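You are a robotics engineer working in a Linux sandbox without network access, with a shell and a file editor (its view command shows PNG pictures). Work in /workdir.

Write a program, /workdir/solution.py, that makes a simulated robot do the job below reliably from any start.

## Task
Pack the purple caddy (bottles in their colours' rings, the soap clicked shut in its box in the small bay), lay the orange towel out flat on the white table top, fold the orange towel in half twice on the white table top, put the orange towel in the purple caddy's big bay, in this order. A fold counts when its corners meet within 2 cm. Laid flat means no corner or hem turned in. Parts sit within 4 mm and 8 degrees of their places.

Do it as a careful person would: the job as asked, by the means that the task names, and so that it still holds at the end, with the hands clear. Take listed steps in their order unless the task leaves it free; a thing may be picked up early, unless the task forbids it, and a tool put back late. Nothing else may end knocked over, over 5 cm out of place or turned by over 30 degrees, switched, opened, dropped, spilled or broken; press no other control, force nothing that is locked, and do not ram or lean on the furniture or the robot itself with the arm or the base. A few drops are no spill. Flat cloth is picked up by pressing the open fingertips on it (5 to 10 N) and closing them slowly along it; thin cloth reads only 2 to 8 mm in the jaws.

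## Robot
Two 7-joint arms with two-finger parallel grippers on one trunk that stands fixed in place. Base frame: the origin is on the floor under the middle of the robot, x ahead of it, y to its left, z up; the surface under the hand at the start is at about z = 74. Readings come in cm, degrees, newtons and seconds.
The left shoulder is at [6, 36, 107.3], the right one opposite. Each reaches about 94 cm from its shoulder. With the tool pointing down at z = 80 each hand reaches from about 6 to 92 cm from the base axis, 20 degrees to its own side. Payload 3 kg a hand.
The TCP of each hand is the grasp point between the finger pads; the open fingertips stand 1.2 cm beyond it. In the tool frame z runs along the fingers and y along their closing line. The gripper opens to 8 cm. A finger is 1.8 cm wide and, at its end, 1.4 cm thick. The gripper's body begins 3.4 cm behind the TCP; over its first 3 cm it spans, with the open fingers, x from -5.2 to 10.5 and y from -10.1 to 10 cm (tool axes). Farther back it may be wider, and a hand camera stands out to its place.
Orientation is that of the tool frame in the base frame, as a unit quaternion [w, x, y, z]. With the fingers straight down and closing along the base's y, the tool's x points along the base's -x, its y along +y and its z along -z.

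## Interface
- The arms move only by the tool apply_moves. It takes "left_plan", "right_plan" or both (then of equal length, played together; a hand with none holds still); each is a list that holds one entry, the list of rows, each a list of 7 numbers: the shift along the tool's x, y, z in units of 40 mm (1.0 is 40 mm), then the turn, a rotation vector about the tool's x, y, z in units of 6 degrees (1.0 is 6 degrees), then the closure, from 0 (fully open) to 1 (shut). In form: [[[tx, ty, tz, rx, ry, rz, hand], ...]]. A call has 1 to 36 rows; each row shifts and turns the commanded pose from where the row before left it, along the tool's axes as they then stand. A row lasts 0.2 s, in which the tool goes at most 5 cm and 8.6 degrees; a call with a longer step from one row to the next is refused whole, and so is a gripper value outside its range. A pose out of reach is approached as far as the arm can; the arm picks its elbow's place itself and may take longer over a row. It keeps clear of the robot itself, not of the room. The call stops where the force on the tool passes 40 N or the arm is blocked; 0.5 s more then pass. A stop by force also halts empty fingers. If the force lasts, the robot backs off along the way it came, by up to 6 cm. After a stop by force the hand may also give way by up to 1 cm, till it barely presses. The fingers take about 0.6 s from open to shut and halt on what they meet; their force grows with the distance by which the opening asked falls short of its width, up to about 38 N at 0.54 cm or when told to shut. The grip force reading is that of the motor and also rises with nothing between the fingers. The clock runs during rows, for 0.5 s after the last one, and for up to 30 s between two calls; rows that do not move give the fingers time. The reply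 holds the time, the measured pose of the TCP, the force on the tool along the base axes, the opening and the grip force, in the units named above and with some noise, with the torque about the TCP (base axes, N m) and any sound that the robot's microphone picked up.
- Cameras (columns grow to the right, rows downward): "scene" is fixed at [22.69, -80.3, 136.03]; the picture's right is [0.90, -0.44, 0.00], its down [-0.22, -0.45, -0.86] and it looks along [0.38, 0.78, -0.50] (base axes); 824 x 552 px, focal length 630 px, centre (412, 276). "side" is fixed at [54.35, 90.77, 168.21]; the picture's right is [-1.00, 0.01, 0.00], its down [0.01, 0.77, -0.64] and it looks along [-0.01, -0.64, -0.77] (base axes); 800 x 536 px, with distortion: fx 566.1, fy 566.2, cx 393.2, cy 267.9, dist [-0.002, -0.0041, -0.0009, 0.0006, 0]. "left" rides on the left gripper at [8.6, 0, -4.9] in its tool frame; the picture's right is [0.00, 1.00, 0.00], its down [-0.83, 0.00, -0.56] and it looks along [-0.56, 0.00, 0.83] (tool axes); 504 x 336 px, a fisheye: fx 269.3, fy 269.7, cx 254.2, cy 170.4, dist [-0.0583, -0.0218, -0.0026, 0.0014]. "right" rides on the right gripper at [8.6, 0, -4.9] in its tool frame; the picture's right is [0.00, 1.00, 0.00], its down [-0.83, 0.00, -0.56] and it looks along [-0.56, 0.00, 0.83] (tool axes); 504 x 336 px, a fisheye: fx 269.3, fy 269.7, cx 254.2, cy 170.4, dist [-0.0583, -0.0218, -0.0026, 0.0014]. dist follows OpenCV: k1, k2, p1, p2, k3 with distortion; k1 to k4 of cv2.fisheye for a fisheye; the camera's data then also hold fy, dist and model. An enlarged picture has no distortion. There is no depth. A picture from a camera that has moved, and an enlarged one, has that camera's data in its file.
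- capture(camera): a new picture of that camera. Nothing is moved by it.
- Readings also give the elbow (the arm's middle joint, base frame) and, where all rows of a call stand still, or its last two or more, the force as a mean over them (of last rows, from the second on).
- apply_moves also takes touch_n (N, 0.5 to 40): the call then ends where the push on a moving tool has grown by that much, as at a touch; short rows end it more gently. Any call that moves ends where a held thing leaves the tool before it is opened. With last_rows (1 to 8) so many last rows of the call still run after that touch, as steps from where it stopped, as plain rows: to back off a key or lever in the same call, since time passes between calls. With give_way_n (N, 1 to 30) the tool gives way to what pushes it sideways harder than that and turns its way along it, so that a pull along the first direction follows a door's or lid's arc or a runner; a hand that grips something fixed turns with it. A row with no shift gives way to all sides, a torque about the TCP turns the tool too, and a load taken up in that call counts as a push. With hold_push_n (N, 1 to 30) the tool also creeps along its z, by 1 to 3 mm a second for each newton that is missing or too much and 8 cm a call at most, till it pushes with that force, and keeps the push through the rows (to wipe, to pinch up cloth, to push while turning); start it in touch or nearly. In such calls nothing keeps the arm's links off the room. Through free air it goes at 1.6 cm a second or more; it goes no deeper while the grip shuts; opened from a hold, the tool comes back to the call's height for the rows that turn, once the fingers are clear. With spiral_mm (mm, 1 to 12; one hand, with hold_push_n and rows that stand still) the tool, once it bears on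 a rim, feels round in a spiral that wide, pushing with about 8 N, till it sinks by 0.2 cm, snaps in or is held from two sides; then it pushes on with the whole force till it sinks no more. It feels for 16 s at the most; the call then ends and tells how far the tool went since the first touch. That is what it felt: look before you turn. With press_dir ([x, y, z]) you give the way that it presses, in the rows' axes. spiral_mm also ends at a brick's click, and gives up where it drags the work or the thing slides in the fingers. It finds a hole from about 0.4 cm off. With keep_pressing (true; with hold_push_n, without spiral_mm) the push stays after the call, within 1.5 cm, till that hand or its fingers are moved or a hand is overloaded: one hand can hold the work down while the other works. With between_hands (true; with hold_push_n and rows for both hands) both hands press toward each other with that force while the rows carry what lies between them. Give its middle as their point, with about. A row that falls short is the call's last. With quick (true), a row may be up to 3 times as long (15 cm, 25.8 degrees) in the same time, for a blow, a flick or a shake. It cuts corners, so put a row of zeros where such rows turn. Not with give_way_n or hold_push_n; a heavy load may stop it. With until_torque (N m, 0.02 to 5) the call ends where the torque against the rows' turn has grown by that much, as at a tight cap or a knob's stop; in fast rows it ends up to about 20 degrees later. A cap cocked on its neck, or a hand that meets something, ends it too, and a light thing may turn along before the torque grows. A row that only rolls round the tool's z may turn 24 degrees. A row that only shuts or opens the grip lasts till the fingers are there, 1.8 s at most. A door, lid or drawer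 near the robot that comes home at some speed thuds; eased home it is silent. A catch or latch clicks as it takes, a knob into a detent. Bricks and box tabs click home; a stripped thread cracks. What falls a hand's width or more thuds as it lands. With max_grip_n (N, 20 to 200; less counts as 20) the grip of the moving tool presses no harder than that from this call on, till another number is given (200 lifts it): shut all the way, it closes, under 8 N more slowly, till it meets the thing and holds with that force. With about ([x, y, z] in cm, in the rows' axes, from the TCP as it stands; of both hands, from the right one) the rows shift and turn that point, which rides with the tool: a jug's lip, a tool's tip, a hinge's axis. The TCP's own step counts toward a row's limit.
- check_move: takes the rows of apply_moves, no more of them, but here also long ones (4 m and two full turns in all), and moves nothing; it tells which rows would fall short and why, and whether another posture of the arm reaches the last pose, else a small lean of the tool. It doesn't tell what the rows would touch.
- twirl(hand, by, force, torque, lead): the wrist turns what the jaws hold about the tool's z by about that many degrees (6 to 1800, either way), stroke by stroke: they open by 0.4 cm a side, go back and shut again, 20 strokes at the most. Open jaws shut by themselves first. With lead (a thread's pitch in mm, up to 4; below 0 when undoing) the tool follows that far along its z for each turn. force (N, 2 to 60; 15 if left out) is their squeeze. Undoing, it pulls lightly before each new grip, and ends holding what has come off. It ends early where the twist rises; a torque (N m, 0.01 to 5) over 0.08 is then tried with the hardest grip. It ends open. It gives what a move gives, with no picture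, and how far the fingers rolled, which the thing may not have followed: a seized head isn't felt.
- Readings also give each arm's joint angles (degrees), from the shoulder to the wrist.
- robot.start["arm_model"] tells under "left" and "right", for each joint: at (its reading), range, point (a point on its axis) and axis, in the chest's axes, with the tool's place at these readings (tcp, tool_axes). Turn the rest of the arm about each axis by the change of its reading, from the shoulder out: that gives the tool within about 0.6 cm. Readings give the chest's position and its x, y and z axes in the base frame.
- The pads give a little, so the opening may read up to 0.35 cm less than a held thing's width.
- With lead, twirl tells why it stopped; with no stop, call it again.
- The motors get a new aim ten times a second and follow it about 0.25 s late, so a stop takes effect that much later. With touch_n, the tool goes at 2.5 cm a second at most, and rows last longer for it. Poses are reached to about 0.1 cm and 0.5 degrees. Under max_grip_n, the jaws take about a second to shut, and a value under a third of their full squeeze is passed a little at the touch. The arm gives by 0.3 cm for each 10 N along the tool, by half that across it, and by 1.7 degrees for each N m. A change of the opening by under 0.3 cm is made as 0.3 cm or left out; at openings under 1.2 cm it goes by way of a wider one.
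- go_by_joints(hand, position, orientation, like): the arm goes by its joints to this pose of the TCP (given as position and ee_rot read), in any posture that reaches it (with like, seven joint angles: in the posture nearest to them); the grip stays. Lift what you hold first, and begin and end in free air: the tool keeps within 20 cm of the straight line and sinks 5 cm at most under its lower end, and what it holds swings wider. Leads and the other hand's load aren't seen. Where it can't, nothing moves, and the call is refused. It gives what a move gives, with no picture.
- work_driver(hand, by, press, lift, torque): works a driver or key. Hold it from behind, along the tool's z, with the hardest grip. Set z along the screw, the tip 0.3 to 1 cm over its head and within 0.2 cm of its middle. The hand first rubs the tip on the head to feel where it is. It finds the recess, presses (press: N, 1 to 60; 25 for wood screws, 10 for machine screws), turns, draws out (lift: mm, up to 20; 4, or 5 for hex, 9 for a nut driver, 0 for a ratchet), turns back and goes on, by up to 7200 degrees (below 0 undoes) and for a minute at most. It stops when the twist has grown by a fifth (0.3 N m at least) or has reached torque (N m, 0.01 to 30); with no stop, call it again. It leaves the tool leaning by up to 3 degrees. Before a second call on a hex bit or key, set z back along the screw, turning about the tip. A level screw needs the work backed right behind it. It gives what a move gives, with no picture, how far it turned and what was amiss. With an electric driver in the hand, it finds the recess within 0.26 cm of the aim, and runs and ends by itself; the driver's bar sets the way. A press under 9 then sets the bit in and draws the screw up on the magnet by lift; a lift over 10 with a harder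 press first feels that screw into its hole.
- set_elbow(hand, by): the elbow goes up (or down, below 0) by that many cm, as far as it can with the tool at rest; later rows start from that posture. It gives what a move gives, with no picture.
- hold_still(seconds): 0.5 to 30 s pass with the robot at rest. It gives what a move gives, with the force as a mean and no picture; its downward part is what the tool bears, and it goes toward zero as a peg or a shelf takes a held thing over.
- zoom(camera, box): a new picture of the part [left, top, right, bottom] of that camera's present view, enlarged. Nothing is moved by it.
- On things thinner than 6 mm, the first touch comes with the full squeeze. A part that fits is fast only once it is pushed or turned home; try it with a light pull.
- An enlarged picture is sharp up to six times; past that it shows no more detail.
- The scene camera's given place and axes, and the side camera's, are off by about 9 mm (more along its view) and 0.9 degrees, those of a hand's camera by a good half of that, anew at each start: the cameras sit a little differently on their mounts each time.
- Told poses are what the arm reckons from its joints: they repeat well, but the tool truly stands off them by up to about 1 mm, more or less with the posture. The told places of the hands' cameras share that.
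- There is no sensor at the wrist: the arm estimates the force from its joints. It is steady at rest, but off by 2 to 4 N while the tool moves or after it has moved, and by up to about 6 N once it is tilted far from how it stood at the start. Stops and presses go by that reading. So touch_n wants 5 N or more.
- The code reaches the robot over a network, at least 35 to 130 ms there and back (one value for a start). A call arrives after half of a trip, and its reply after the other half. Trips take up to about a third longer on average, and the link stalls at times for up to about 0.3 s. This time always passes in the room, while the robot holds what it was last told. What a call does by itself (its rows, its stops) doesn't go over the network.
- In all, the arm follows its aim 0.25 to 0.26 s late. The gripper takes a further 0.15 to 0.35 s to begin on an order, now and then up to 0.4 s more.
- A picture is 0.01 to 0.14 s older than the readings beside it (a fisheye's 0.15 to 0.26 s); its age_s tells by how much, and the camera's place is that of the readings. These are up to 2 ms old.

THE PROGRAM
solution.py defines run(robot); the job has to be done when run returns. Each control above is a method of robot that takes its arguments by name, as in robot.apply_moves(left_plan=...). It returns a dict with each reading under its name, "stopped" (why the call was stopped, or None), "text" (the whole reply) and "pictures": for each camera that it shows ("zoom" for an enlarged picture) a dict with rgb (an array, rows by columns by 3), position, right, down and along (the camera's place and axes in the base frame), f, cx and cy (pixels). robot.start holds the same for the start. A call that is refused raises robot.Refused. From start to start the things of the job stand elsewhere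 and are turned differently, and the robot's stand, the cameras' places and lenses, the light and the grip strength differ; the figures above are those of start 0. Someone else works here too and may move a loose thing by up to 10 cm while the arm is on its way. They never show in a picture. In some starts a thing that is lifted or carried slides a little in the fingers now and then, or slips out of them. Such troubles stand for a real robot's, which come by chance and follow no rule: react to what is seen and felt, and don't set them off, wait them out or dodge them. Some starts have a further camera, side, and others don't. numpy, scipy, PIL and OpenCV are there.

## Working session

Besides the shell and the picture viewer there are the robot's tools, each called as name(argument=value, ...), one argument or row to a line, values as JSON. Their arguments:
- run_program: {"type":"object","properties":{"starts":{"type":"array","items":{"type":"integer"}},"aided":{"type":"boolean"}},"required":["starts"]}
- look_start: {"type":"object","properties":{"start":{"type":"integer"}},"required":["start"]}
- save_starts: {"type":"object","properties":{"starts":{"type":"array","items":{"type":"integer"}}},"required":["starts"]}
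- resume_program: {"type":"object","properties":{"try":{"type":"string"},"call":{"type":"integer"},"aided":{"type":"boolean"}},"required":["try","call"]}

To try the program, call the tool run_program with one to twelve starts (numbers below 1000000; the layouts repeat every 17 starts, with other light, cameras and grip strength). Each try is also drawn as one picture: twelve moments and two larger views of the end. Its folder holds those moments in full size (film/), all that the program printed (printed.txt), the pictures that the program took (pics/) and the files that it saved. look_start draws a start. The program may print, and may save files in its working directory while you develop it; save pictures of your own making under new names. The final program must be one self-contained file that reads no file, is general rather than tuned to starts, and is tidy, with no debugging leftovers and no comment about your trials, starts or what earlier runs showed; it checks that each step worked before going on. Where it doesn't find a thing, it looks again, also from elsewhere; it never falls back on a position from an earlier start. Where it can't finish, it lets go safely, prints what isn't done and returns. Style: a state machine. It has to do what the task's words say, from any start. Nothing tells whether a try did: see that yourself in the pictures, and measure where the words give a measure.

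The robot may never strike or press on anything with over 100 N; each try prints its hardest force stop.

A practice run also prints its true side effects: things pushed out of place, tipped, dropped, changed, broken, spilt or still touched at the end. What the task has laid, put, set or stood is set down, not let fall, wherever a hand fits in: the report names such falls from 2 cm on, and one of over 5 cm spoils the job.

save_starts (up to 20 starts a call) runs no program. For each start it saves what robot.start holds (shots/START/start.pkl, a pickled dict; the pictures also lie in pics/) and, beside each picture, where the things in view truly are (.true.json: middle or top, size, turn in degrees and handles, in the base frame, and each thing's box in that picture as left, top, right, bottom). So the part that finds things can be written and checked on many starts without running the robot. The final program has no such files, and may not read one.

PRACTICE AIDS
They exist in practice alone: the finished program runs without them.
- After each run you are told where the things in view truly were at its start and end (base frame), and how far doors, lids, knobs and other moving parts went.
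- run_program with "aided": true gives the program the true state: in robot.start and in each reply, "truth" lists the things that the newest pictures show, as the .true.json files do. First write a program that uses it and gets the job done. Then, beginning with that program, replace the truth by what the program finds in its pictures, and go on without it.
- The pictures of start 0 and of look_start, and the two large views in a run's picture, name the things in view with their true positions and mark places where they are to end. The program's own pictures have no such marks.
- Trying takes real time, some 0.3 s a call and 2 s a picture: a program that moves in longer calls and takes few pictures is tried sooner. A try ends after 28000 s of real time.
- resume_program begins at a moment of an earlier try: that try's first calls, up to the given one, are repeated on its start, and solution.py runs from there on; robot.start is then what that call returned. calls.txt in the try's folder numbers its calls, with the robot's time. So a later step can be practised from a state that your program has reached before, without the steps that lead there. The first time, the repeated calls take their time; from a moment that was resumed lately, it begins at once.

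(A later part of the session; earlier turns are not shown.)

```bash
cd /workdir; cat dev/packing.py dev/cloth.py dev/dbg.py
```

```text
# ------------------------------------------------------------------ packing

# The lid fits too closely to be set straight down. It goes on corner first and draws the box into line as it levels.
# Each stage: where that corner is, along, across and above its seat, and how much higher the next corners are.
LID_CORNER = np.array([4.1, 2.5, 0.0])
LID_STAGES = ((0.3, 0.3, 1.3, 1.0), (0.3, 0.3, 0.0, 1.0), (0.3, 0.3, 0.0, 1.0), (0.05, 0.05, 0.0, 0.95), (0.0, 0.0, 0.05, 0.6),
              (-0.4, 0.0, 0.05, 0.55), (-0.4, -0.4, 0.05, 0.55), (-0.6, -0.4, 0.05, 0.45), (-0.6, -0.7, 0.05, 0.4),
              (-0.8, -0.7, 0.05, 0.3), (-0.8, -0.95, 0.05, 0.2), (-0.9, -1.05, 0.1, 0.0))


class Packing:
    """The steps that fill the caddy."""

    def __init__(self, rig, world, hands):
        self.rig, self.world, self.hands = rig, world, hands
        self.lid_turn = 0.0           # which corner of the lid goes first

    def plan_for(self, thing):
        world = self.world
        plan = world.transfer(thing, world.goal(thing))
        if plan is None:
            box_blocked = thing.name in (SOAP.name, LID.name) and world.can_take(thing)
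            self.hands.drag(world.loose[BOX.name] if box_blocked else thing)
            raise Setback(f"there was no room to move the {thing.name}")
        return plan

    def fetch(self, name):
        """Gets a loose thing into a hand that can put it in its place, by way of stops on the table where needed.
        Returns that hand and its pose at the place."""
        world, hands = self.world, self.hands
        for _ in range(5):
            plan = hands.take(name, self.plan_for)
            if norm(plan.goal.p - world.goal(plan.goal).p) < 0.1:
                return plan.hand, plan.put
            hands.lower(plan.hand, plan.put, 6.0)
            world.loose[name] = hands.release(plan.hand)
        raise Setback(f"the {name} does not get nearer to its place")

    def lookouts(self, hand, pose, lead):
        """Poses beside this one from which the load's place shows; first those within reach, over the table and over low ground."""
        world, load = self.world, self.hands.loads[hand]
        ahead, aside = (at(unit(pose.R[:2, k]), 0.0) for k in (0, 1))
        shifts = [-lead * ahead] + [side * (load.thing.size[1] + 2.0) * aside - 0.5 * lead * ahead for side in (-1, 1)]
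        obstacles = world.obstacles()

        def drawbacks(hover):
            inside = min((hover.p[:2] - world.low).min(), (world.high - hover.p[:2]).min())
            return (reach_margin(hand, hover.raised(5.0)) < 0.5, inside < 4.5,
                    max(obstacles.ground(load.at(hover).hull, 1.5).max(), TABLE_Z + 5.0))
        return sorted((pose.moved(shift) for shift in shifts), key=drawbacks)

    def sight_place(self, hand, pose, lead, find):
        """Hovers beside the load's place and has `find` note where that is now; returns the pose there."""
        hands, load = self.hands, self.hands.loads[hand]
        for choice, margin in ((0, 1.8), (1, 1.8), (0, 6.0)):
            hands.carry(hand, self.lookouts(hand, pose, lead)[choice], margin)
            before = self.world.goal(load.thing)
            if find(self.rig.look(hand), load.at(self.rig.pose(hand))):
                goal = self.world.goal(load.thing)
                pose = load.pose_for(goal, pose)
                if norm(goal.p - before.p) < 1.0:
                    return pose
        raise Setback(f"the place for the {load.thing.name} is not where it was")

    def find_ring(self, view, bottle):
        world = self.world
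        top = world.goal(bottle).p + UP * RING_HEIGHT
        found, shown = ring_at(view, bottle.colour, top, 1.0)
        log('   ring', found - top, shown)  # DBG
        if shown > 0.4:
            world.caddy = world.caddy.nudged(np.r_[found - top, np.zeros(3)])
            report(self.rig, world.caddy, 'by ring')  # DBG
        return shown > 0.4

    def find_box(self, view, load=None):
        found = self.world.follow(view, BOX.name, 12.0, load)
        report(self.rig, found, 'as target')  # DBG
        return found is not None

    def insert(self, hand, pose, lift=0.0):
        """Lowers the load into its place and lets go of it there."""
        name = self.hands.loads[hand].thing.name
        high = self.hands.lower(hand, pose)
        log('   stays high by', high)  # DBG
        if high > 1.4:
            raise Setback(f"the {name} does not go into its place")
        self.rig.go({hand: self.rig.aim[hand].raised(lift)})
        self.world.loose[name] = self.hands.release(hand)

    def confirm(self, thing, view, tolerance):
        if self.world.off_place(thing, [view]) > tolerance:
            raise Setback(f"the {thing.name} is not in its place")

    def arrived(self, name):
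        thing = self.world.loose[name]
        return thing.R[2, 2] > 0.99 and norm(thing.p - self.world.goal(thing).p) < 0.7

    def bottle(self, bottle):
        world = self.world
        if not self.arrived(bottle.name):
            hand, pose = self.fetch(bottle.name)
            self.insert(hand, self.sight_place(hand, pose, 4.8, self.find_ring))
            self.confirm(bottle, self.rig.look(hand), 1.3)
        del world.loose[bottle.name]
        world.packed[bottle.name] = bottle

    def soap(self):
        world = self.world
        if not self.arrived(SOAP.name):
            hand, pose = self.fetch(SOAP.name)
            self.insert(hand, self.sight_place(hand, pose, 3.0, self.find_box), 0.15)
            world.loose[BOX.name] = replace(world.loose[BOX.name], cap=SOAP_IN_BOX)
            view = self.rig.look(hand)
            self.find_box(view)
            self.confirm(SOAP, view, 1.2)
        del world.loose[SOAP.name]

    def lid(self):
        rig, world, hands = self.rig, self.world, self.hands
        hand, pose = self.fetch(LID.name)
        pose = self.sight_place(hand, pose, 3.0, self.find_box)
        hands.carry(hand, pose)
        self.lid_turn += 180.0
        seat, load = world.goal(LID).nudged(np.r_[np.zeros(5), self.lid_turn]), hands.loads[hand]
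        path = []
        for *shift, rise in LID_STAGES:
            R = seat.R @ turn(np.degrees([-rise / 2 / LID_CORNER[1], rise / 2 / LID_CORNER[0], 0.0]))
            path.append(load.pose_for(replace(seat, p=seat.place(LID_CORNER + shift) - R @ LID_CORNER, R=R), pose))
        rig.go({hand: path[0]})
        rig.settle(hand, path[0])
        rig.sounds = ""
        stopped = rig.move({hand: path[1:]}, 0.17, touch_n=16.0) or not rig.move({hand: rig.aim[hand].raised(-0.9)}, 0.2, touch_n=6.0)
        high = rig.pose(hand).p[2] - pose.p[2]
        st(rig, f'hooked, high {high:.2f}', [hand])  # DBG
        hands.check_grip(hand, LID.size[1], LID.name)
        seated = not stopped and abs(high) < 0.22
        if not seated and not rig.heard_click():
            raise Setback("the lid does not go down on the box")
        del world.loose[BOX.name]
        hands.loads[hand] = Load.of(SHUT_BOX.standing(at(seat.p, TABLE_Z), seat.yaw), pose)
        if not seated:                # it has snapped on at a slant, and the box hangs on it
            hands.lower(hand, pose)
        world.loose[BOX.name] = hands.release(hand).on_table()

    def click(self):
        """Presses on the lid till it is heard to snap."""
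        rig, world, hands = self.rig, self.world, self.hands
        for force in (26.0, 35.0):
            box = world.loose[BOX.name]
            hand, top = hands.poke(box)
            if world.follow(rig.look(hand), BOX.name, 12.0) is None or norm(world.loose[BOX.name].p - box.p) > 1.0:
                raise Setback("the soap box is not where it was")
            rig.opening[hand] = 1.0
            rig.go({hand: [top.raised(4.0), top.raised(1.2)]}, 2.0)
            rig.move({hand: top.raised(-1.9)}, 0.2, touch_n=force)
            st(rig, 'pressed', [hand])  # DBG
            rig.go({hand: top.raised(6.0)})
            rig.opening[hand] = FULL_OPENING
            if rig.heard_click():
                return
        raise Setback("the lid was not heard to click")

    def box(self):
        self.insert(*self.fetch(BOX.name))
        box = self.world.loose[BOX.name]
        self.world.loose[BOX.name] = replace(BOX_IN_BAY, p=box.p, R=box.R)

    def check(self, views, tolerance):
        """Notes which things sit in their places in the caddy, and the others as loose."""
        world = self.world
        offs = {bottle: world.off_place(bottle, views, 2) for bottle in BOTTLES}
        offs[BOX_IN_BAY] = world.off_place(BOX_IN_BAY, views)
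        log('   true box', true_of(self.rig, BOX.name) and true_of(self.rig, BOX.name)['centre'], 'goal', world.goal(BOX).p)  # DBG
        for thing, off in offs.items():
            if off < tolerance:
                world.loose.pop(thing.name, None)
                world.packed[thing.name] = thing
            elif world.packed.pop(thing.name, None) is not None:
                world.loose[thing.name] = world.goal(thing)
        strays = [thing.name for thing, off in offs.items() if off > 1.5]
        if strays:
            raise Setback("not in its place in the caddy: " + ", ".join(strays))


# ------------------------------------------------------------ seeing cloth

TOWEL_LENGTH, TOWEL_WIDTH = 45.7, 27.7
CLOTH_Z = TABLE_Z + 0.4
STRIPE_WIDTH = 2.3            # also that of the pale border along one short hem
STRIPE_TO_END = 10.3          # from the middle of an outer stripe to where the orange ends


@dataclass(frozen=True, eq=False)
class Tip:
    """A point of the towel's outline. `fill` is the cloth's share of a circle round it: a quarter at a flat corner."""
    p: np.ndarray
    inward: np.ndarray
    fill: float

    @property
    def flat(self):
        return 0.21 < self.fill < 0.34


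@dataclass(frozen=True, eq=False)
class Sheet:
    """Cloth that lies as a rectangle, or nearly. Its corners go round from near right by far right to near left."""
    corners: np.ndarray

    @property
    def centre(self):
        return self.corners.mean(axis=0)

    @property
    def ahead(self):
        return unit(self.corners[1] + self.corners[2] - 2.0 * self.centre)

    @property
    def left(self):
        return direction(heading(self.ahead) + 90.0)

    @property
    def sides(self):
        """The lengths of the right, far, left and near side."""
        return np.linalg.norm(np.roll(self.corners, -1, axis=0) - self.corners, axis=1)

    def near(self, hand):
        return self.corners[3 if hand == "left" else 0]

    def far(self, hand):
        return self.corners[2 if hand == "left" else 1]


class Cloth:
    """The towel as one view shows it from above, taken to lie at height z."""

    def __init__(self, view, low, high, z=CLOTH_Z):
        self.chart = chart = Chart(view, low - 3.0, high + 3.0, 0.2, UP * z)
        parts = chart.parts(chart.mask("orange", 0.3), 5.0, 15.0) + [np.zeros_like(chart.seen)]
        on_table = ((chart.xy > low + 0.5) & (chart.xy < high - 0.5)).all(axis=2)
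        self.orange = parts[0]
        both = self.orange | self.cream(on_table & chart.seen)
        self.mask = ndimage.binary_fill_holes(~chart.grown(~chart.grown(both, 0.7), 0.7))
        self.border = chart.border(self.mask) if self.mask.any() else np.zeros((0, 2))
        self.share = self.mask.sum() * chart.cell ** 2 / (TOWEL_LENGTH * TOWEL_WIDTH)
        self.whole = not (chart.grown(self.mask, 1.0) & ~chart.seen).any()

    def cream(self, table):
        """The stripes beside the orange: they are a little warmer in colour than the table near them."""
        chart, orange = self.chart, self.orange
        red, _, blue = cv2.split(cv2.GaussianBlur(chart.rgb, (0, 0), 0.2 / chart.cell))
        warmth = (red - blue) / (red + blue + 1.0)
        beside = chart.grown(orange, 2.5)
        bare = (table & ~beside & (chart.saturation < 0.18)).astype(np.float32)
        total, weight = (cv2.GaussianBlur(image, (0, 0), 2.0 / chart.cell) for image in (warmth * bare, bare))
        cream = table & beside & ~orange & (warmth - total / (weight + 1e-4) > 0.033)
        return chart.grown(~chart.grown(~cream, 0.45), 0.45)

    def slant(self):
        """How the stripes on top run: near 1 from near right to far left, near -1 from near left to far right."""
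        inner = ~self.chart.grown(~self.mask, 1.2)
        dx, dy = (change[inner] for change in np.gradient(cv2.GaussianBlur(self.orange.astype(np.float32), (0, 0), 2.0)))
        return float(-2.0 * (dx @ dy) / (dx @ dx + dy @ dy + 1e-6))

    def tips(self):
        """The points that stick out, the sharpest first."""
        chart, found = self.chart, []
        disc = chart.disc(4.0).astype(np.float32)
        fills = cv2.filter2D((self.mask | ~chart.seen).astype(np.float32), -1, disc / disc.sum())[chart.cells(self.border)]
        inside = chart.xy[self.mask]
        for k in np.argsort(fills):
            p = self.border[k]
            if fills[k] < 0.41 and all(norm(p - tip.p) > 5.0 for tip in found):
                near = inside[np.linalg.norm(inside - p, axis=1) < 5.0]
                found.append(Tip(p, unit(near.mean(axis=0) - p), float(fills[k])))
        return found

    def corner(self, guess, outwards, reach=7.0):
        """Where the two hems meet that face these ways near the guess; None if they don't both show."""
        points = self.border[~self.chart.grown(~self.chart.seen, 0.6)[self.chart.cells(self.border)]]
        offsets = (points - guess) @ np.transpose(outwards)
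        hems = [offsets[(offsets[:, 1 - k] > -reach) & (offsets[:, 1 - k] < -1.5) & (offsets[:, k] > offsets[:, 1 - k])
                        & (offsets[:, k] < reach), k] for k in (0, 1)]
        if min(len(hem) for hem in hems) < 8:
            return None
        return guess + np.array([np.median(hem) + self.chart.cell / 2 for hem in hems]) @ outwards

    def bordered(self, outward):
        """Whether the pale border is at the end that faces this way."""
        return (self.chart.xy[self.mask].mean(axis=0) - self.chart.xy[self.orange].mean(axis=0)) @ outward > 0.0

    def end(self, guess, outward, ahead, bordered):
        """The top layer's near corner at the end that faces this way, as told by the stripe next to it,
        since the border hardly shows on the table. None if there is no such stripe near the guess."""
        chart, axes, hem = self.chart, np.array([outward, ahead]), STRIPE_TO_END + STRIPE_WIDTH * bordered
        out, across = np.moveaxis((chart.xy - guess) @ axes.T, -1, 0)
        beside = across[self.orange & (abs(out + 6.0) < 3.0) & (abs(across) < 4.0)]
        if len(beside) * chart.cell ** 2 < 6.0:
            return None
        near = np.percentile(beside, 1.0)
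        stripe = out[chart.seen & ~self.orange & (abs(out + hem + 0.5) < 4.0) & (abs(across - near - 3.5) < 2.0)]
        log('   stripe', len(stripe) * chart.cell ** 2 / 4.0, len(stripe) and stripe.std())  # DBG
        if abs(len(stripe) * chart.cell ** 2 / 4.0 - STRIPE_WIDTH) > 1.0:
            return None
        return guess + np.array([np.median(stripe) + hem, near]) @ axes

    def sheet(self):
        """The four-cornered shape round the towel."""
        *_, angle = cv2.minAreaRect(self.border.astype(np.float32))
        axes = np.array([direction(wrap(angle, 90.0) + quarter) for quarter in (0.0, 90.0)])
        corners = []
        for signs in ((-1, -1), (1, -1), (1, 1), (-1, 1)):
            outwards = axes * np.array(signs)[:, None]
            corner = self.border[np.argmax(self.border @ outwards.sum(axis=0))]
            for _ in range(2):
                found = self.corner(corner, outwards)
                corner = corner if found is None else found
            corners.append(corner)
        return Sheet(np.array(corners))

    def gap(self, point):
        """How far this point is from the towel's outline."""
        return float(np.linalg.norm(self.border - point, axis=1).min(initial=np.inf))

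    def lies_as(self, width, length, short, over, blunt):
        """Whether the towel fills a rectangle of this size: its sides no more than so much short or over,
        and no corner more than so much blunt."""
        sheet = self.sheet()
        excess = sheet.sides - [width, length, width, length]
        return (self.whole and (excess > -np.array(short * 2)).all() and (excess < over * 2).all()
                and max(self.gap(corner) for corner in sheet.corners) < blunt)

# ---- development helpers
import time as _time, pickle as _pickle
_T0 = _time.time()
def log(*a):
    print('[%4.0f]' % (_time.time() - _T0), *[_r(x) for x in a], flush=True, file=_LOG)
_LOG = open('log.txt', 'a') if __name__ != 'lib' else None
def _r(x):
    if isinstance(x, np.ndarray): return np.round(x, 2).tolist()
    if isinstance(x, (list, tuple)): return [_r(y) for y in x]
    return round(float(x), 2) if isinstance(x, (float, np.floating)) else x
def truth(rig, cam='scene'):
    r = rig.robot.capture(camera=cam)
    return {t['name']: t for t in r.get('truth', [])}
def st(rig, tag, hands=HANDS):
    log(tag, rig.state['time_s'], *[f"{h[0]} {rig.state[h+'_position']} F{rig.state[h+'_force']} w{rig.width(h)} J{np.round(rig.state[h+'_joint angles']).astype(int).tolist()}" for h in hands], rig.sounds, rig.state.get('stopped') and rig.state['stopped'][:90])
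_NAMES = {'red bottle': 'rinse bottle', 'green bottle': 'shampoo bottle', 'soap': 'soap bar', 'soap box': 'soap box', 'lid': 'soap box lid', 'caddy': 'bath caddy'}
def true_of(rig, name):
    return {t['name']: t for t in rig.state.get('truth') or []}.get(_NAMES.get(name, name))
def report(rig, thing, tag):
    t = thing and true_of(rig, thing.name)
    if not t: return
    c = thing.place(UP * t['size'][2] / 2)
    log('   error', thing.name, tag, c - t['centre'], 'yaw', 0. if thing.round else wrap(thing.yaw - t['yaw'] - 90 * (thing.name == 'caddy'), 180.), 'true tilt', t.get('tilt'), 'at', t['centre'])
_SHOWN = [0]
def show(rig, cloths, tag):
    t = true_of(rig, 'orange towel')
    ims = []
    for c in cloths:
        ch = c.chart
        im = (ch.rgb * 1.1).clip(0, 255).astype(np.uint8) // np.where(ch.seen, 1, 2).astype(np.uint8)[..., None]
        im = np.ascontiguousarray(im)
        cv2.drawContours(im, cv2.findContours(c.mask.astype(np.uint8), cv2.RETR_LIST, 1)[0], -1, (0, 0, 0), 1)
        px = lambda xy: tuple(int(v) for v in ((np.asarray(xy) - ch.low) / ch.cell)[::-1])
        for tip in c.tips(): cv2.line(im, px(tip.p), px(tip.p + 4 * tip.inward), (0, 0, 255), 2)
        for k, p in enumerate(t['own_corners'] if t else []):
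            cv2.circle(im, px(ch.cast(np.array([p], float))[0]), 5, [(255, 0, 0), (0, 200, 0), (0, 160, 255), (255, 0, 255)][k], 2)
        ims.append(im[::-1, ::-1])
    _SHOWN[0] += 1
    cv2.imwrite('t%02d_%s.png' % (_SHOWN[0], tag), np.hstack(ims)[..., ::-1])
    if tag == 'over':
        c = list(cloths)[0]; s = c.sheet()
        log('  cloth', _SHOWN[0], 'share', c.share, 'whole', c.whole, 'sides', s.sides, 'gaps', [c.gap(p) for p in s.corners], 'corners', s.corners,
            'TRUE', t and (t.get('lies_open'), t['top_z'], t['own_corners']))
def true_corners(rig, tag):
    t = true_of(rig, 'orange towel')
    if t: log('   TRUE', tag, t['own_corners'], t.get('lies_open'), t['top_z'])
def towel_now(rig, tag):
    if not rig.robot.start.get('truth'): return
    t = truth(rig).get('orange towel')
    if t: log('   NOW', tag, t['own_corners'], t['top_z'])
```

```bash
cd /workdir; sed -n 1,330p dev/towel.py
```

```text
# ----------------------------------------------------------- handling cloth

PINCH_OPENING = 6.5
EMPTY = 0.12                  # shut jaws that read less hold nothing
SCOOP_SINK = 0.3              # a scoop is aimed this far under the table top, so that both fingertips bear firmly
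TOUCH_Z = CLOTH_Z + TIP       # the TCP's height with the fingertips on one layer
HOVER_Z = 89.0
TWO_HAND_HANG, ONE_HAND_HANG = 110.0, 126.0      # heights at which the towel hangs free
TRAILING = ((0.0, ONE_HAND_HANG), (18.0, 116.0), (44.0, 89.0))          # way and height of a hand that draws it along
SETTING_DOWN = ((4.0, ONE_HAND_HANG), (6.0, 108.0), (35.0, 81.0))


class Fingers:
    """Looking at the towel, pinching it and letting go of it."""

    def __init__(self, rig, world, hands):
        self.rig, self.world, self.hands = rig, world, hands
        self.holding = []             # the hands that hold the towel, the older grip first
        self.deeper = 0.0             # how much further in the next scoop begins

    @property
    def site(self):
        """Where the middle of the spread towel's near hem is to lie."""
        world = self.world
        return np.array([max(world.low[0] + 4.0, 41.0), (world.caddy.points[:, 1].max() + world.high[1]) / 2 + 1.0])

    def lookout(self, hand, place=None):
        """A pose from which the hand's camera has this place, or its side of the site, right under it."""
        place = self.site + [TOWEL_WIDTH / 2, 18.0 * SIDE[hand]] if place is None else place
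        pose = Pose(at(place, 118.0), 0.0, np.array([-17.0, 0.0]))
        return pose.moved(unit(at(SHOULDER[hand] - pose.p, 0.0)) * max(3.0 - reach_margin(hand, pose), 0.0))

    def aside(self, hand):
        """Where a hand waits while the other one works."""
        return Pose(np.array([32.0, SIDE[hand] * max(SIDE[hand] * self.site[1] + 34.0, 42.0), 108.0]), -45.0 * SIDE[hand])

    def travel(self, goals):
        """Brings the hands to these poses together."""
        rig, hands = self.rig, self.hands
        for hand in goals:
            if hands.parked(hand):
                rig.go({hand: GATE[hand]})
        rig.go({hand: hands.route(hand, goal) for hand, goal in goals.items()})
        for hand in goals:
            rig.untwist(hand, 15.0)

    def look(self, hand, z=CLOTH_Z):
        cloth = Cloth(self.rig.look(hand), self.world.low, self.world.high, z)
        show(self.rig, [cloth], 'over' if self.rig.aim[hand].p[2] > 110 else 'close')  # DBG
        return cloth

    def overview(self, z=CLOTH_Z):
        """The towel from above: from over the site, or else from over the caddy."""
        for goals in ({hand: self.lookout(hand) for hand in HANDS}, {"right": self.lookout("right", self.world.caddy.p)}):
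            self.travel(goals)
            cloths = [cloth for cloth in (self.look(hand, z) for hand in goals) if cloth.share > 0.0]
            if any(cloth.whole for cloth in cloths):
                break
        if not cloths:
            raise Setback("the towel is not to be seen")
        return max(cloths, key=lambda cloth: (cloth.whole, -norm(cloth.chart.view.p[:2] - cloth.border.mean(axis=0))))

    def pose_at(self, hand, xy, yaw, opening=PINCH_OPENING, z=TOUCH_Z):
        """The pose for a pinch there, leaned about the closing line where the reach needs it; None if there is none."""
        obstacles = self.world.obstacles()
        for angle in (0.0, 10.0, -10.0, 20.0, -20.0, 30.0, -30.0):
            pose = unwound(hand, Pose(at(xy, z), yaw, angle * direction(yaw)))
            if (min(reach_margin(hand, pose), reach_margin(hand, pose.at_height(FREE_Z))) > 0.7
                    and obstacles.clearance(hand_points(pose, opening)) > 0.3):
                return pose
        return None

    def feel_down(self, hand, force, sink=0.0):
        """Lowers the fingertips on to the cloth, but never quite on to the bare table."""
        rig = self.rig
        floor = rig.aim[hand].raised(TABLE_Z + 0.2 - hand_points(rig.pose(hand), rig.opening[hand])[:, 2].min())
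        rig.move({hand: floor}, 0.35, touch_n=force)
        if sink:
            rig.move({hand: floor.at_height(max(rig.aim[hand].p[2] - sink, floor.p[2]))})

    def press(self, poses, opening, sink):
        rig = self.rig
        rig.opening.update({hand: opening for hand in poses})
        rig.go({hand: pose.raised(4.0) for hand, pose in poses.items()})
        for hand in poses:
            self.feel_down(hand, 7.0, sink)
        st(rig, 'pressed', poses)  # DBG

    def pinch(self, poses, opening=PINCH_OPENING, sink=0.25):
        """Presses the open fingertips on the cloth and shuts them slowly along it."""
        self.press(poses, opening, sink)
        self.holding += list(poses)
        for rows in (6, 2):
            self.rig.grip({hand: 0.0 for hand in poses}, rows)
        st(self.rig, 'pinched', poses)  # DBG
        self.check_hold()

    def scoop(self, hand, end, inward, rise, least):
        """Takes all the layers of a folded end. The inner fingertip stands on them, so high over the table, while the
        outer one starts at `end`, on the table, and pushes them against it. If the jaws then read less than they should,
        a layer is missing: the end is put back, and the next try begins further in."""
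        rig, end = self.rig, end + self.deeper * inward

        def pose(opening):
            lean = min(np.degrees(np.arcsin(rise / (opening + FINGER))), 25.0)
            (cos, sin), heel = direction(lean), at(end + (FULL_OPENING - opening - FINGER) * inward, TABLE_Z - SCOOP_SINK)
            return Pose(heel + (opening / 2 + FINGER) * at(cos * inward, sin) - TIP * at(sin * inward, -cos),
                        wrap(heading(inward) + 90.0, 180.0), lean * inward)
        openings = np.linspace(FULL_OPENING, least + 0.1, round(2.5 * (FULL_OPENING - least)))
        poses = [pose(opening) for opening in openings]
        if self.world.obstacles().clearance(np.vstack([hand_points(pose, 1.0) for pose in poses])) < 0.0:
            raise Setback("there is no room at the towel's end")
        rig.opening[hand] = FULL_OPENING
        rig.go({hand: poses[0].raised(3.0)})
        rig.go({hand: poses[0]}, 0.4)
        st(rig, f'pressed {poses[0].p}', [hand])  # DBG
        towel_now(rig, 'before')  # DBG
        self.holding.append(hand)
        rig.glide(hand, poses[1:], openings[1:])
        rig.grip({hand: 0.0})
        st(rig, 'pinched', [hand])  # DBG
        width = rig.width(hand)
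        if width < least:
            rig.glide(hand, poses[::-1], openings[::-1])
            self.holding, self.deeper = [], (self.deeper + 0.35) % 1.0
            raise Setback(f"the jaws read only {width:.2f} cm round the towel's end")
        self.deeper = 0.0

    def check_hold(self, least=EMPTY):
        for hand in self.holding:
            if self.rig.width(hand) < least:
                raise Setback(f"the {hand} hand has no hold of the towel")

    def carry(self, stations, step=3.0):
        """Leads the hands with the towel through these stations, each a pose for every hand that moves."""
        self.rig.go({hand: [station[hand] for station in stations] for hand in stations[0]}, step)
        self.check_hold()

    def open(self, hands, opening=PINCH_OPENING, rows=4):
        self.rig.grip({hand: opening for hand in hands}, rows)
        self.rig.grip({hand: opening for hand in hands})
        self.holding = [hand for hand in self.holding if hand not in hands]

    def lift_off(self, hands):
        rig = self.rig
        rig.go({hand: rig.aim[hand].at_height(max(rig.aim[hand].p[2], FREE_Z)) for hand in hands}, 2.0)
        rig.opening.update({hand: FULL_OPENING for hand in hands})

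    def release(self, hands):
        """Sets the fingertips down, opens them along the cloth and draws them up."""
        for hand in hands:
            self.feel_down(hand, 6.0)
        st(self.rig, 'set down', hands)  # DBG
        self.open(hands)
        self.lift_off(hands)

    def draw(self, stations):
        """Lets the towel hang from the one hand that holds it and draws it across the site; returns where from and which way."""
        rig, hand = self.rig, self.holding[0]
        start, way = self.site + [0.0, -7.0 - 9.0 * SIDE[hand]], unit([26.0, 36.0 * SIDE[hand]])
        path = [leaned_out(hand, at(start + far * way, z), heading(-way)) for far, z in stations]
        self.travel({OTHER[hand]: self.aside(OTHER[hand])})
        self.carry([{hand: rig.aim[hand].at_height(max(rig.aim[hand].p[2], 104.0))}, {hand: path[0]}])
        rig.untwist(hand, 15.0)
        rig.wait(1.0)
        self.carry([{hand: pose} for pose in path[1:]], 2.0)
        return start, way

    def drop_older_grip(self):
        self.open(self.holding[:1], FULL_OPENING, 1)

    def set_down(self):
        """Draws the towel out on the site and lets go of it; returns where that was."""
        if len(self.holding) > 1:
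            self.drop_older_grip()
        hand = self.holding[0]
        self.draw(SETTING_DOWN)
        self.release([hand])
        return self.rig.aim[hand].p[:2]

    def take_anywhere(self, cloth, z=TOUCH_Z):
        """Pinches the towel as near its middle as a hand can get; returns that hand."""
        middle = cloth.border.mean(axis=0)
        for xy in sorted(cloth.chart.xy[cloth.mask][::97], key=lambda xy: norm(xy - middle)):
            for hand, yaw in ((hand, yaw) for hand in reversed(HANDS) for yaw in (0.0, 90.0, -90.0, 180.0)):
                pose = self.pose_at(hand, xy, yaw, z=z)
                if pose is not None:
                    self.travel({OTHER[hand]: self.aside(OTHER[hand])})
                    self.travel({hand: pose.at_height(FREE_Z)})
                    self.pinch({hand: pose})
                    return hand
        raise Setback("the towel can't be reached")

    def forget_lost(self):
        """Opens and lifts the hands that have no hold."""
        rig = self.rig
        for hand in HANDS:
            if hand not in self.holding or rig.width(hand) < EMPTY:
                self.open([hand])
                self.lift_off([hand])


PINCH_DEPTH = 4.0             # how far in from a tip the fingers take it
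HEM_GAPS = (33.0, 41.0)       # so far apart are hands that hold the ends of a long hem
DIAGONAL_GAP = 45.5           # and from this far they hold opposite corners
HEM_DROP, DIAGONAL_DROP = 25.0, 21.5             # how far the towel hangs down from these lines
LEAST_SPAN = 28.0             # the hands need so much room between them
ONE_LAYER = 0.65              # jaws that read less hold a single layer
BUNCH = 1.1                   # jaws that read more hold several parts of the towel, which then does not unfold
TOP_LAYER = (1.8, 1.4, 1.0)   # heights at which the fingertips feel for the top one of four layers


class Spreading:
    """Lays the towel out. What hangs lowest is a corner, and trails flat when it is drawn over the table.
    So the hands take turns till they hold opposite corners, and from there get to the ends of a long hem."""

    def __init__(self, rig, world, fingers):
        self.rig, self.world, self.fingers = rig, world, fingers
        self.way = None               # with a long hem in the hands: toward which side it is laid
        self.clean = {}               # hand: whether it holds one layer of a flat corner
        self.bunch = None             # where a grip was given up that led nowhere
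        self.by_hem = False           # whether the last spreading began with a hem

    def pose_for(self, hand, tip, turns=(0.0,)):
        poses = (self.fingers.pose_at(hand, tip.p + PINCH_DEPTH * tip.inward, heading(tip.inward) + spin) for spin in turns)
        return next((pose for pose in poses if pose is not None), None)

    def sight(self, hand, tip, reach=4.5):
        """The tip as the hand sees it from close by."""
        cloth = self.fingers.look(hand)
        near = [other for other in cloth.tips() if norm(other.p - tip.p) < reach]
        if not near and cloth.gap(tip.p) > 2.5:
            raise Setback("the towel is not where it was")
        return min(near, key=lambda other: norm(other.p - tip.p) + 30.0 * other.fill, default=tip)

    def take(self, tips, turns=(0.0,)):
        """Looks at each tip from close by and pinches it."""
        self.fingers.travel({hand: self.pose_for(hand, tip, turns).at_height(FREE_Z) for hand, tip in tips.items()})
        seen = {hand: self.sight(hand, tip) for hand, tip in tips.items()}
        self.fingers.pinch({hand: self.pose_for(hand, seen[hand], turns) or self.pose_for(hand, tip, turns)
                            for hand, tip in tips.items()})
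        self.clean.update({hand: tip.flat and self.rig.width(hand) < ONE_LAYER for hand, tip in seen.items()})
        log('   grips', self.clean, [tip.fill for tip in seen.values()])  # DBG

    def free_hem(self, cloth):
        """The ends of a long hem that lies straight and open, for the left and the right hand; None if there is none."""
        corners = [tip for tip in cloth.tips() if tip.flat]
        hems = []
        for left, right in ((a, b) for a in corners for b in corners if a.p[1] - b.p[1] > 15.0):
            along, length = unit(right.p - left.p), norm(right.p - left.p)
            square = all(0.4 < cosine < 0.92 for cosine in (left.inward @ along, -right.inward @ along))
            bow = max(cloth.gap(left.p + s * length * along) for s in np.linspace(0.1, 0.9, 9))
            if 39.0 < length < 48.0 and square and bow < 4.0 and self.pose_for("left", left) and self.pose_for("right", right):
                hems.append((bow - length, {"left": left, "right": right}))
        return min(hems, key=lambda hem: hem[0])[1] if hems else None

    def begin(self, cloth):
        """Takes a long hem if the towel lies nearly open, or else the tip that is most like a corner, or else its middle."""
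        fingers, hem = self.fingers, self.free_hem(cloth) if cloth.share > 0.7 and not self.by_hem else None
        shunned = cloth.border.mean(axis=0) if self.bunch is None else self.bunch
        self.way, self.clean, self.bunch, self.by_hem = None, dict.fromkeys(HANDS, False), None, hem is not None
        log('   tips', [(tip.p, tip.fill) for tip in cloth.tips()], 'hem', hem and [t.p for t in hem.values()])  # DBG
        if hem is not None:
            self.take(hem)
            self.way = -np.sign(hem["left"].inward[0] + hem["right"].inward[0])
            return

        def doubt(option):
            hand, tip = option
            strain = abs(norm(tip.p - SHOULDER[hand][:2]) - 55.0)
            return tip.fill + 0.2 * (tip.fill < 0.19) - 0.007 * norm(tip.p - shunned) + 0.001 * strain
        turns = (0.0, 180.0)
        options = [(hand, tip) for tip in cloth.tips() for hand in HANDS if self.pose_for(hand, tip, turns)]
        if not options:
            fingers.take_anywhere(cloth)
        for tries_left in (2, 1, 0) if options else ():
            hand, tip = min(options, key=doubt)
            options = [option for option in options if norm(option[1].p - tip.p) > 8.0]
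            fingers.travel({OTHER[hand]: fingers.aside(OTHER[hand])})
            self.take({hand: tip}, turns)
            if self.rig.width(hand) < BUNCH or not (options and tries_left):
                return
            fingers.open([hand])
            fingers.lift_off([hand])

    def undo(self, sheet, short):
        """Takes the folded towel by the corner of its top layer alone, which ends so much before the others."""
        rig, fingers, hand, inward = self.rig, self.fingers, "right", unit(sheet.ahead + sheet.left)
        corner = sheet.near(hand) + max(short, 0.0) * sheet.left
        pose = fingers.pose_at(hand, corner + 3.5 * inward, heading(inward), FULL_OPENING)
        if pose is None:
            raise Setback("the towel's corner is out of reach")
        fingers.travel({OTHER[hand]: fingers.aside(OTHER[hand])})
        fingers.travel({hand: pose.at_height(FREE_Z)})
        for height in TOP_LAYER:
            rig.opening[hand] = FULL_OPENING
            rig.go({hand: pose.raised(4.5)})
            rig.go({hand: pose.raised(height)}, 0.5)
            for rows in (6, 2):
                rig.grip({hand: 0.0}, rows)
            st(rig, f'top layer {height}', [hand])  # DBG
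            if rig.width(hand) > EMPTY:
                break
        fingers.holding = [hand]
        fingers.check_hold()
        self.way, self.clean = None, {hand: rig.width(hand) < ONE_LAYER, OTHER[hand]: False}

    def abandon(self):
        """Sets the towel down, to be taken by another tip."""
        self.bunch = self.fingers.set_down()

    def trail(self):
        """Draws the towel over the table with one hand and takes the trailing corner with the other."""
        fingers, holder, self.way = self.fingers, self.fingers.holding[0], None
        free, (start, way) = OTHER[holder], fingers.draw(TRAILING)
        fingers.travel({free: Pose(at(start - 2.0 * way, 100.0), heading(way))})
        tips = sorted(fingers.look(free).tips(), key=lambda tip: tip.p @ way + 20.0 * tip.fill)
        spans = [(self.rig.aim[holder].p[:2] - tip.p) @ way for tip in tips]
        log('   trailing', [(tip.p, tip.fill) for tip in tips], spans)  # DBG
        for tip, span in zip(tips, spans):
            if span > max(LEAST_SPAN, spans[0] - 5.0) and self.pose_for(free, tip):
                return self.take({free: tip})
        self.abandon()

    def abreast(self, x, z, gap):
        """Both hands over the site, facing each other."""
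        y = self.fingers.site[1]
        return {hand: leaned_out(hand, [x, y + SIDE[hand] * gap / 2, z], -90.0 * SIDE[hand], 1.0) for hand in HANDS}
```

```bash
cd /workdir; sed -n 330,620p dev/towel.py
```

```text
        return {hand: leaned_out(hand, [x, y + SIDE[hand] * gap / 2, z], -90.0 * SIDE[hand], 1.0) for hand in HANDS}

    def gap(self):
        return norm(self.rig.aim["left"].p - self.rig.aim["right"].p)

    def stretch(self, way):
        """Lifts the towel to where its laying begins and draws it taut; returns how far the hands are apart then."""
        rig, fingers = self.rig, self.fingers
        x = fingers.site[0] + TOWEL_WIDTH / 2 - way * 16.0
        lifted = {hand: rig.aim[hand].raised(8.0).moved(1.5 * unit(rig.aim[OTHER[hand]].p - rig.aim[hand].p)) for hand in HANDS}
        fingers.carry([lifted, self.abreast(x, TWO_HAND_HANG, np.clip(self.gap() - 5.0, 20.0, 32.0))])
        for hand in HANDS:
            rig.untwist(hand, 12.0)
        rig.move(self.abreast(x, TWO_HAND_HANG, DIAGONAL_GAP + 1.5), 0.5, touch_n=6.0)
        st(rig, f'stretched {self.gap():.1f}')  # DBG
        fingers.check_hold()
        return self.gap()

    def lay(self, way, drop):
        """Draws the hanging towel on to the site, away from the robot or toward it, on a slope that keeps its corners out."""
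        middle, gap = self.fingers.site[0] + TOWEL_WIDTH / 2, min(self.gap() - 1.0, 44.0)
        stations = [self.abreast(middle + way * far, TABLE_Z + height, gap)
                    for far, height in ((-17.0, drop + 8.0), (-19.0, drop + 3.0), (-5.0, drop - 6.0), (10.5, 3.1))]
        self.fingers.carry(stations[:2], 2.0)
        self.rig.wait(1.5)
        self.fingers.carry(stations[2:], 2.0)
        st(self.rig, 'laid')  # DBG

    def lay_flaps(self, way, free):
        """Lays the towel from opposite corners and lets go with one hand; returns what that hand sees of it."""
        self.lay(way, DIAGONAL_DROP)
        self.fingers.release([free])
        self.fingers.travel({free: self.fingers.lookout(free)})
        cloth = self.fingers.look(free)
        log('   flaps', OTHER[free], way, cloth.slant(), [(tip.p, tip.fill, norm(tip.p - self.rig.aim[OTHER[free]].p[:2])) for tip in cloth.tips()])  # DBG
        return cloth, [tip for tip in cloth.tips() if self.pose_for(free, tip)]

    def change_corner(self):
        """From opposite corners the towel is laid as two flaps, one on the other. The better grip stays. The flap with
        its long hem in that grip has to be on top, which its stripes tell; the other hand goes to that flap's corner."""
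        rig, way = self.rig, 1.0
        free, keeper = sorted(self.fingers.holding, key=self.clean.get)
        cloth, tips = self.lay_flaps(way, free)
        if tips and cloth.slant() * SIDE[keeper] > 0.0:
            self.take({free: max(tips, key=lambda tip: SIDE[free] * tip.p[1])})
            way = -1.0
            cloth, tips = self.lay_flaps(way, free)
        kept = rig.aim[keeper].p[:2]
        tips = [tip for tip in tips if way * (kept - tip.p)[0] > 10.0 and 31.0 < norm(tip.p - kept) < 46.0 and tip.fill < 0.37]
        if tips and cloth.slant() * SIDE[keeper] * way < 0.0:
            self.take({free: tips[0]})
            self.way = -way

    def step(self):
        """The next move with the towel in the hands."""
        fingers = self.fingers
        if len(fingers.holding) == 1:
            return self.trail()
        gap = self.stretch(self.way or 1.0)
        if self.way is not None and HEM_GAPS[0] < gap < HEM_GAPS[1]:
            self.lay(self.way, HEM_DROP)
            fingers.release(HANDS)
        elif self.way is None and gap >= DIAGONAL_GAP:
            self.change_corner()
        else:
            fingers.drop_older_grip()

    def draw_hem(self, corners, way, x):
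        """Presses a fingertip on each end of the far or the near hem and draws it taut, to lie along this x."""
        rig, fingers, inset = self.rig, self.fingers, 2.5
        goals = self.abreast(x - way * inset, TOUCH_Z, TOWEL_LENGTH - 2.0 * inset)
        guesses = {hand: Tip(corner, unit([-way, -SIDE[hand]]), 0.25) for hand, corner in corners.items()}

        def over(hand, tip):
            pose = leaned_out(hand, at(tip.p + inset * np.sqrt(2.0) * tip.inward, TOUCH_Z), goals[hand].yaw, 1.0)
            return replace(pose, lean=max(pose.lean, goals[hand].lean, key=norm))
        fingers.travel({hand: over(hand, tip).at_height(HOVER_Z) for hand, tip in guesses.items()})
        fingers.press({hand: over(hand, self.sight(hand, tip, 11.0)) for hand, tip in guesses.items()}, 0.0, 0.1)
        rig.move({hand: replace(rig.aim[hand], p=at(goals[hand].p, rig.aim[hand].p[2])) for hand in HANDS}, 0.7)
        st(rig, 'drawn')  # DBG
        fingers.lift_off(HANDS)

    def smooth(self, sheet):
        """Draws the waves out of the open towel, by its far hem and then by its near hem, and leaves it on the site."""
        site, corners = self.fingers.site[0], {hand: sheet.near(hand) for hand in HANDS}
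        near = max(site + 1.5, max(corner[0] for corner in corners.values())) + 1.0
        if near < site + 6.0:
            self.draw_hem({hand: sheet.far(hand) for hand in HANDS}, 1.0, near + TOWEL_WIDTH)
            corners = {hand: np.array([near, corner[1]]) for hand, corner in corners.items()}
        self.draw_hem(corners, -1.0, site)


HEM_GRIP, SIDE_GRIP = 2.5, 3.0                 # how far in from the far hem and from its ends it is pinched
PINCH_DRAG = 2.7                               # that pinch draws the whole towel this far along
FLAPS = (5.75, 6.7)                            # in each fold the hem comes to lie this far beyond the fingers
STAGGER, STEP = 0.5, 0.9                       # the first fold is made so much to the right, which leaves this step at the left:
TOP_SHORT = 0.7                                # the second pushes the inner layer out, and its top is to end so much before that
TOP_PLAY = (-1.0, 2.0)                         # or within these bounds
TWO_LAYERS, FOUR_LAYERS = 0.6, 1.15            # the least that the jaws read round a scooped end
ALL_FAST = 1.16                                # and with the folded towel hanging from them, if no layer has shifted
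TURNING_OVER = ((17.0, 13.0), (9.0, 9.0), (3.0, 3.0), (0.0, 0.0))          # the way left and the height, in the second fold
UNROLLING = ((3.5, 0.5), (9.0, 1.5))           # way and rise of the opened fingers that sweep the hem flat
PACKET_HANG = 105.5                            # the height at which the folded towel is carried
STOWING = ((18.5, 20.0), (16.5, 18.5), (1.5, 3.0), (0.0, 0.0))          # the way left and the height, in the bay
STOWED_GRIP = np.array([5.0, -2.0, 3.0])       # where the fingers end, from the middle of the big bay's floor
PACKET_SIZES = ((16.5, 10.5), (26.0, 17.0))    # least and greatest length and width of the folded towel's orange


class Folding:
    """Folds the flat towel, far hem on to near hem and then left end on to right end, and puts it in the caddy."""

    def __init__(self, rig, world, fingers):
        self.rig, self.world, self.fingers = rig, world, fingers
        self.bordered = False         # whether the end that comes on top has the pale border
        self.short = 0.0              # how far the layers under it stand out

    def sight_corner(self, hand, guess, outwards):
        """The corner near this place as the hand sees it from close by."""
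        corner = self.fingers.look(hand).corner(guess, np.array(outwards))
        log('   corner', hand, guess, corner)  # DBG
        true_corners(self.rig, '')  # DBG
        if corner is None or norm(corner - guess) > 3.0:
            raise Setback("the towel is not where it was")
        return corner

    def sight_end(self, hand, guess, outward, ahead, bordered, z):
        """The near corner of a folded end's top layer, which lies at height z, as the hand sees it from over its stripe."""
        self.fingers.travel({hand: leaned_out(hand, at(guess - 11.0 * outward + 4.0 * ahead, HOVER_Z + 1.0), heading(ahead))})
        corner = self.fingers.look(hand, z).end(guess, outward, ahead, bordered)
        log('   end', hand, guess, corner, bordered)  # DBG
        true_corners(self.rig, '')  # DBG
        if corner is None or norm(corner - guess) > 4.0:
            raise Setback("the towel's end is not where it should be")
        return corner

    def unroll(self, hands, way):
        """Lets go of a hem that has been turned over, and sweeps it flat."""
        rig = self.rig
        st(rig, 'turned over', hands)  # DBG
        towel_now(rig, 'over')  # DBG
        self.fingers.open(hands, 4.0, 1)
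        rig.go({hand: [leaned_out(hand, rig.aim[hand].p + at(far * way, rise), rig.aim[hand].yaw, 1.0) for far, rise in UNROLLING]
                for hand in hands}, 0.4)
        log('   swept', [rig.aim[h].lean for h in hands])  # DBG
        self.fingers.lift_off(hands)
        towel_now(rig, 'swept')  # DBG

    def first(self, sheet):
        """Both hands bring the far hem over; halfway they look where the near one has got to."""
        rig, fingers, way = self.rig, self.fingers, -sheet.ahead
        sides = {hand: SIDE[hand] * sheet.left for hand in HANDS}

        def grip(hand, corner):
            pose = fingers.pose_at(hand, corner + HEM_GRIP * way - SIDE_GRIP * sides[hand], heading(-sides[hand]))
            if pose is None:
                raise Setback("the towel's hem is out of reach")
            return pose

        def bow(shares, meets):
            ends = {hand: at(meets[hand] - FLAPS[0] * way - SIDE_GRIP * sides[hand] - STAGGER * sheet.left, TOUCH_Z + 1.2)
                    for hand in HANDS}
            return [{hand: start.moved((ends[hand] - start.p) * (1.0 - np.cos(np.pi * s)) / 2 + UP * 6.0 * np.sin(np.pi * s))
                     for hand, start in starts.items()} for s in shares]
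        fingers.travel({hand: grip(hand, sheet.far(hand)).at_height(HOVER_Z) for hand in HANDS})
        fingers.pinch({hand: grip(hand, self.sight_corner(hand, sheet.far(hand), (-way, sides[hand]))) for hand in HANDS}, sink=0.6)
        fingers.check_hold(0.37)
        starts, meets = dict(rig.aim), {hand: sheet.near(hand) - PINCH_DRAG * way for hand in HANDS}
        fingers.carry(bow(np.linspace(0.1, 0.5, 5), meets), 2.0)
        meets = {hand: self.sight_corner(hand, meets[hand], (way, sides[hand])) for hand in HANDS}
        stations = bow(np.linspace(0.6, 1.0, 5), meets)
        fingers.carry(stations, 2.0)
        for hand, pose in stations[-1].items():
            rig.settle(hand, pose)
        self.unroll(HANDS, way)

    def second(self, cloth):
        """One hand brings the left end over, and then looks whether it has met the right one."""
        rig, fingers, hand, sheet = self.rig, self.fingers, "left", cloth.sheet()
        way, ahead, self.bordered = -sheet.left, sheet.ahead, cloth.bordered(sheet.left)
        fingers.travel({"right": fingers.aside("right")})
        right = self.sight_end(hand, sheet.near("right"), way, ahead, not self.bordered, CLOTH_Z + 0.7)
        left = self.sight_end(hand, sheet.near("left"), -way, ahead, self.bordered, CLOTH_Z + 0.7)
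        fingers.scoop(hand, left - (STEP + 0.45) * way + TOWEL_WIDTH / 4 * ahead, way, 0.5, TWO_LAYERS)
        goal = at(right - (FLAPS[1] + TOP_SHORT) * way + TOWEL_WIDTH / 4 * ahead, TOUCH_Z + 2.25)
        far = (goal - rig.aim[hand].p)[:2] @ way
        path = [leaned_out(hand, goal + at(-left_over * way, height), heading(ahead), 1.0)
                for left_over, height in ((far - 2.0, 1.0), (far - 10.0, 9.0)) + TURNING_OVER]
        fingers.carry([{hand: pose} for pose in path], 2.0)
        rig.settle(hand, path[-1])
        self.unroll([hand], way)
        self.brush(hand, right + 1.8 * ahead, way)
        top = self.sight_end(hand, right - TOP_SHORT * way, way, ahead, self.bordered, CLOTH_Z + 2.0)
        self.short = (right - top) @ way
        log('   short', self.short, 'aside', (right - top) @ ahead)  # DBG
        if not TOP_PLAY[0] < self.short < TOP_PLAY[1]:
            raise Setback("the towel's corners do not meet")

    def brush(self, hand, end, way):
        """Strokes the shut fingertips close over the top layer, which may have stayed curled back, out to its end."""
        rig = self.rig
        stroke = [leaned_out(hand, at(end + far * way, TOUCH_Z + 2.6), rig.aim[hand].yaw, 1.0) for far in (-12.0, 3.0)]
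        rig.opening[hand] = 0.0
        rig.go({hand: [stroke[0].at_height(FREE_Z), stroke[0]]}, 3.0)
        rig.go({hand: stroke[1]}, 0.6)
        self.fingers.lift_off([hand])

    def stow(self, sheet, least):
        """Lifts the folded towel by its open end and, if the jaws still read this much, draws it into the big bay."""
        rig, fingers, caddy, hand = self.rig, self.fingers, self.world.caddy, "right"
        way = direction(wrap(caddy.yaw, 180.0))
        fingers.travel({"left": fingers.aside("left")})
        top = self.sight_end(hand, sheet.near("right"), -sheet.left, sheet.ahead, self.bordered, CLOTH_Z + 2.0)
        fingers.scoop(hand, top - (max(self.short, 0.0) + 0.75) * sheet.left + 4.5 * sheet.ahead, sheet.left, 1.15, FOUR_LAYERS)
        peeled = Pose(rig.aim[hand].p + at(16.0 * sheet.left, 20.0), heading(sheet.ahead))
        fingers.carry([{hand: pose} for pose in (peeled, peeled.at_height(PACKET_HANG))], 2.5)
        self.check_hanging(hand)
        st(rig, 'hanging', [hand])  # DBG
        self.lay_lengthways(hand, caddy.place(BIG_BAY) + turn_z(heading(way)) @ STOWED_GRIP, way, least)

    def lay_lengthways(self, hand, place, way, least=0.0):
        """Draws the hanging towel down this way, its closed end trailing, and opens the jaws along it at that place."""
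        rig, fingers = self.rig, self.fingers
        goal = replace(leaned_out(hand, place + at(3.5 * way, 0.0), heading(way) + 90.0, 1.0), p=place)
        path = [goal.moved(at(-left_over * way, height)) for left_over, height in STOWING]
        fingers.carry([{hand: pose} for pose in (rig.aim[hand].at_height(PACKET_HANG), path[0].at_height(PACKET_HANG))], 2.5)
        rig.wait(1.0)
        st(rig, 'over the bay', [hand])  # DBG
        if rig.width(hand) < least:
            raise Setback("a layer of the towel has shifted in the grip")
        fingers.carry([{hand: pose} for pose in path[:-1]], 1.5)
        rig.move({hand: path[-1]}, 0.4, touch_n=6.0)
        st(rig, 'in the bay', [hand])  # DBG
        towel_now(rig, 'down')  # DBG
        fingers.check_hold()
        spread = np.linspace(0.0, FULL_OPENING - rig.width(hand), 11)[1:]
        rig.glide(hand, [rig.aim[hand].moved(-goal.R[:, 1] * more / 2) for more in spread], rig.width(hand) + spread)
        fingers.holding = []
        fingers.lift_off([hand])

    def lay_back(self):
        """Puts the folded towel back on the site."""
        self.lay_lengthways("right", at(self.fingers.site + [5.5, -14.0], TABLE_Z + STOWED_GRIP[2]), np.array([0.0, -1.0]))

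    def check_hanging(self, hand):
        """The other hand looks under the lifted towel: a layer that has slipped out of the grip reaches down to the table."""
        grip, watch = self.rig.aim[hand].p, self.fingers.aside(OTHER[hand]).at_height(118.0)
        self.rig.go({OTHER[hand]: replace(watch, yaw=heading(grip - watch.p))})
        upright = np.array([[1.0, 0.0, 0.0], UP, [0.0, -1.0, 0.0]])
        chart = Chart(self.rig.look(OTHER[hand]), [-10.0, 0.0], [10.0, 30.0], 0.2, at(grip, TABLE_Z), upright)
        cv2.imwrite('hang%d.png' % _SHOWN[0], (chart.rgb // np.where(chart.seen, 1, 2)[..., None]).clip(0, 255).astype(np.uint8).transpose(1, 0, 2)[::-1, :, ::-1])  # DBG
        lowest = chart.xy[chart.mask("orange", 0.6), 1].min(initial=np.inf)
        log('   hangs down to', lowest, chart.seen.mean())  # DBG
        if lowest < 7.0:
            raise Setback("a layer of the towel has slipped out of the grip")

    def view_of_bay(self):
        fingers = self.fingers
        fingers.travel({"left": fingers.aside("left")})
        fingers.travel({"right": fingers.lookout("right", self.world.caddy.place(BIG_BAY))})
        return fingers.look("right", CLOTH_Z + 1.8)

    def in_bay(self, cloth):
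        """The towel's orange as places along and across the big bay, from its middle."""
        caddy = self.world.caddy
        return (cloth.chart.xy[cloth.orange] - caddy.place(BIG_BAY)[:2]) @ caddy.R[:2, :2]

    def on_caddy(self, cloth):
        return (abs(self.in_bay(cloth)) < BIG_BAY_SIZE / 2 + 1.0).all(axis=1).mean() > 0.4

    def check_stowed(self):
        cloth = self.view_of_bay()
        if not cloth.whole or cloth.share < 0.1:
            raise Setback("the towel is not to be seen in the big bay")
        ends = np.percentile(self.in_bay(cloth), [0.5, 99.5], axis=0)
        size = ends[1] - ends[0]
        log('   stowed', ends, size, cloth.share)  # DBG
        true_corners(self.rig, 'stowed')  # DBG
        if (abs(ends) > BIG_BAY_SIZE / 2 + 0.5).any() or (size < PACKET_SIZES[0]).any() or (size > PACKET_SIZES[1]).any():
            raise Setback("the towel does not lie folded in the big bay")

    def retrieve(self):
        """Takes the towel out of the caddy, or off it, and sets it down on the site."""
        self.fingers.take_anywhere(self.view_of_bay(), TOUCH_Z + 1.6)
        self.fingers.set_down()
```

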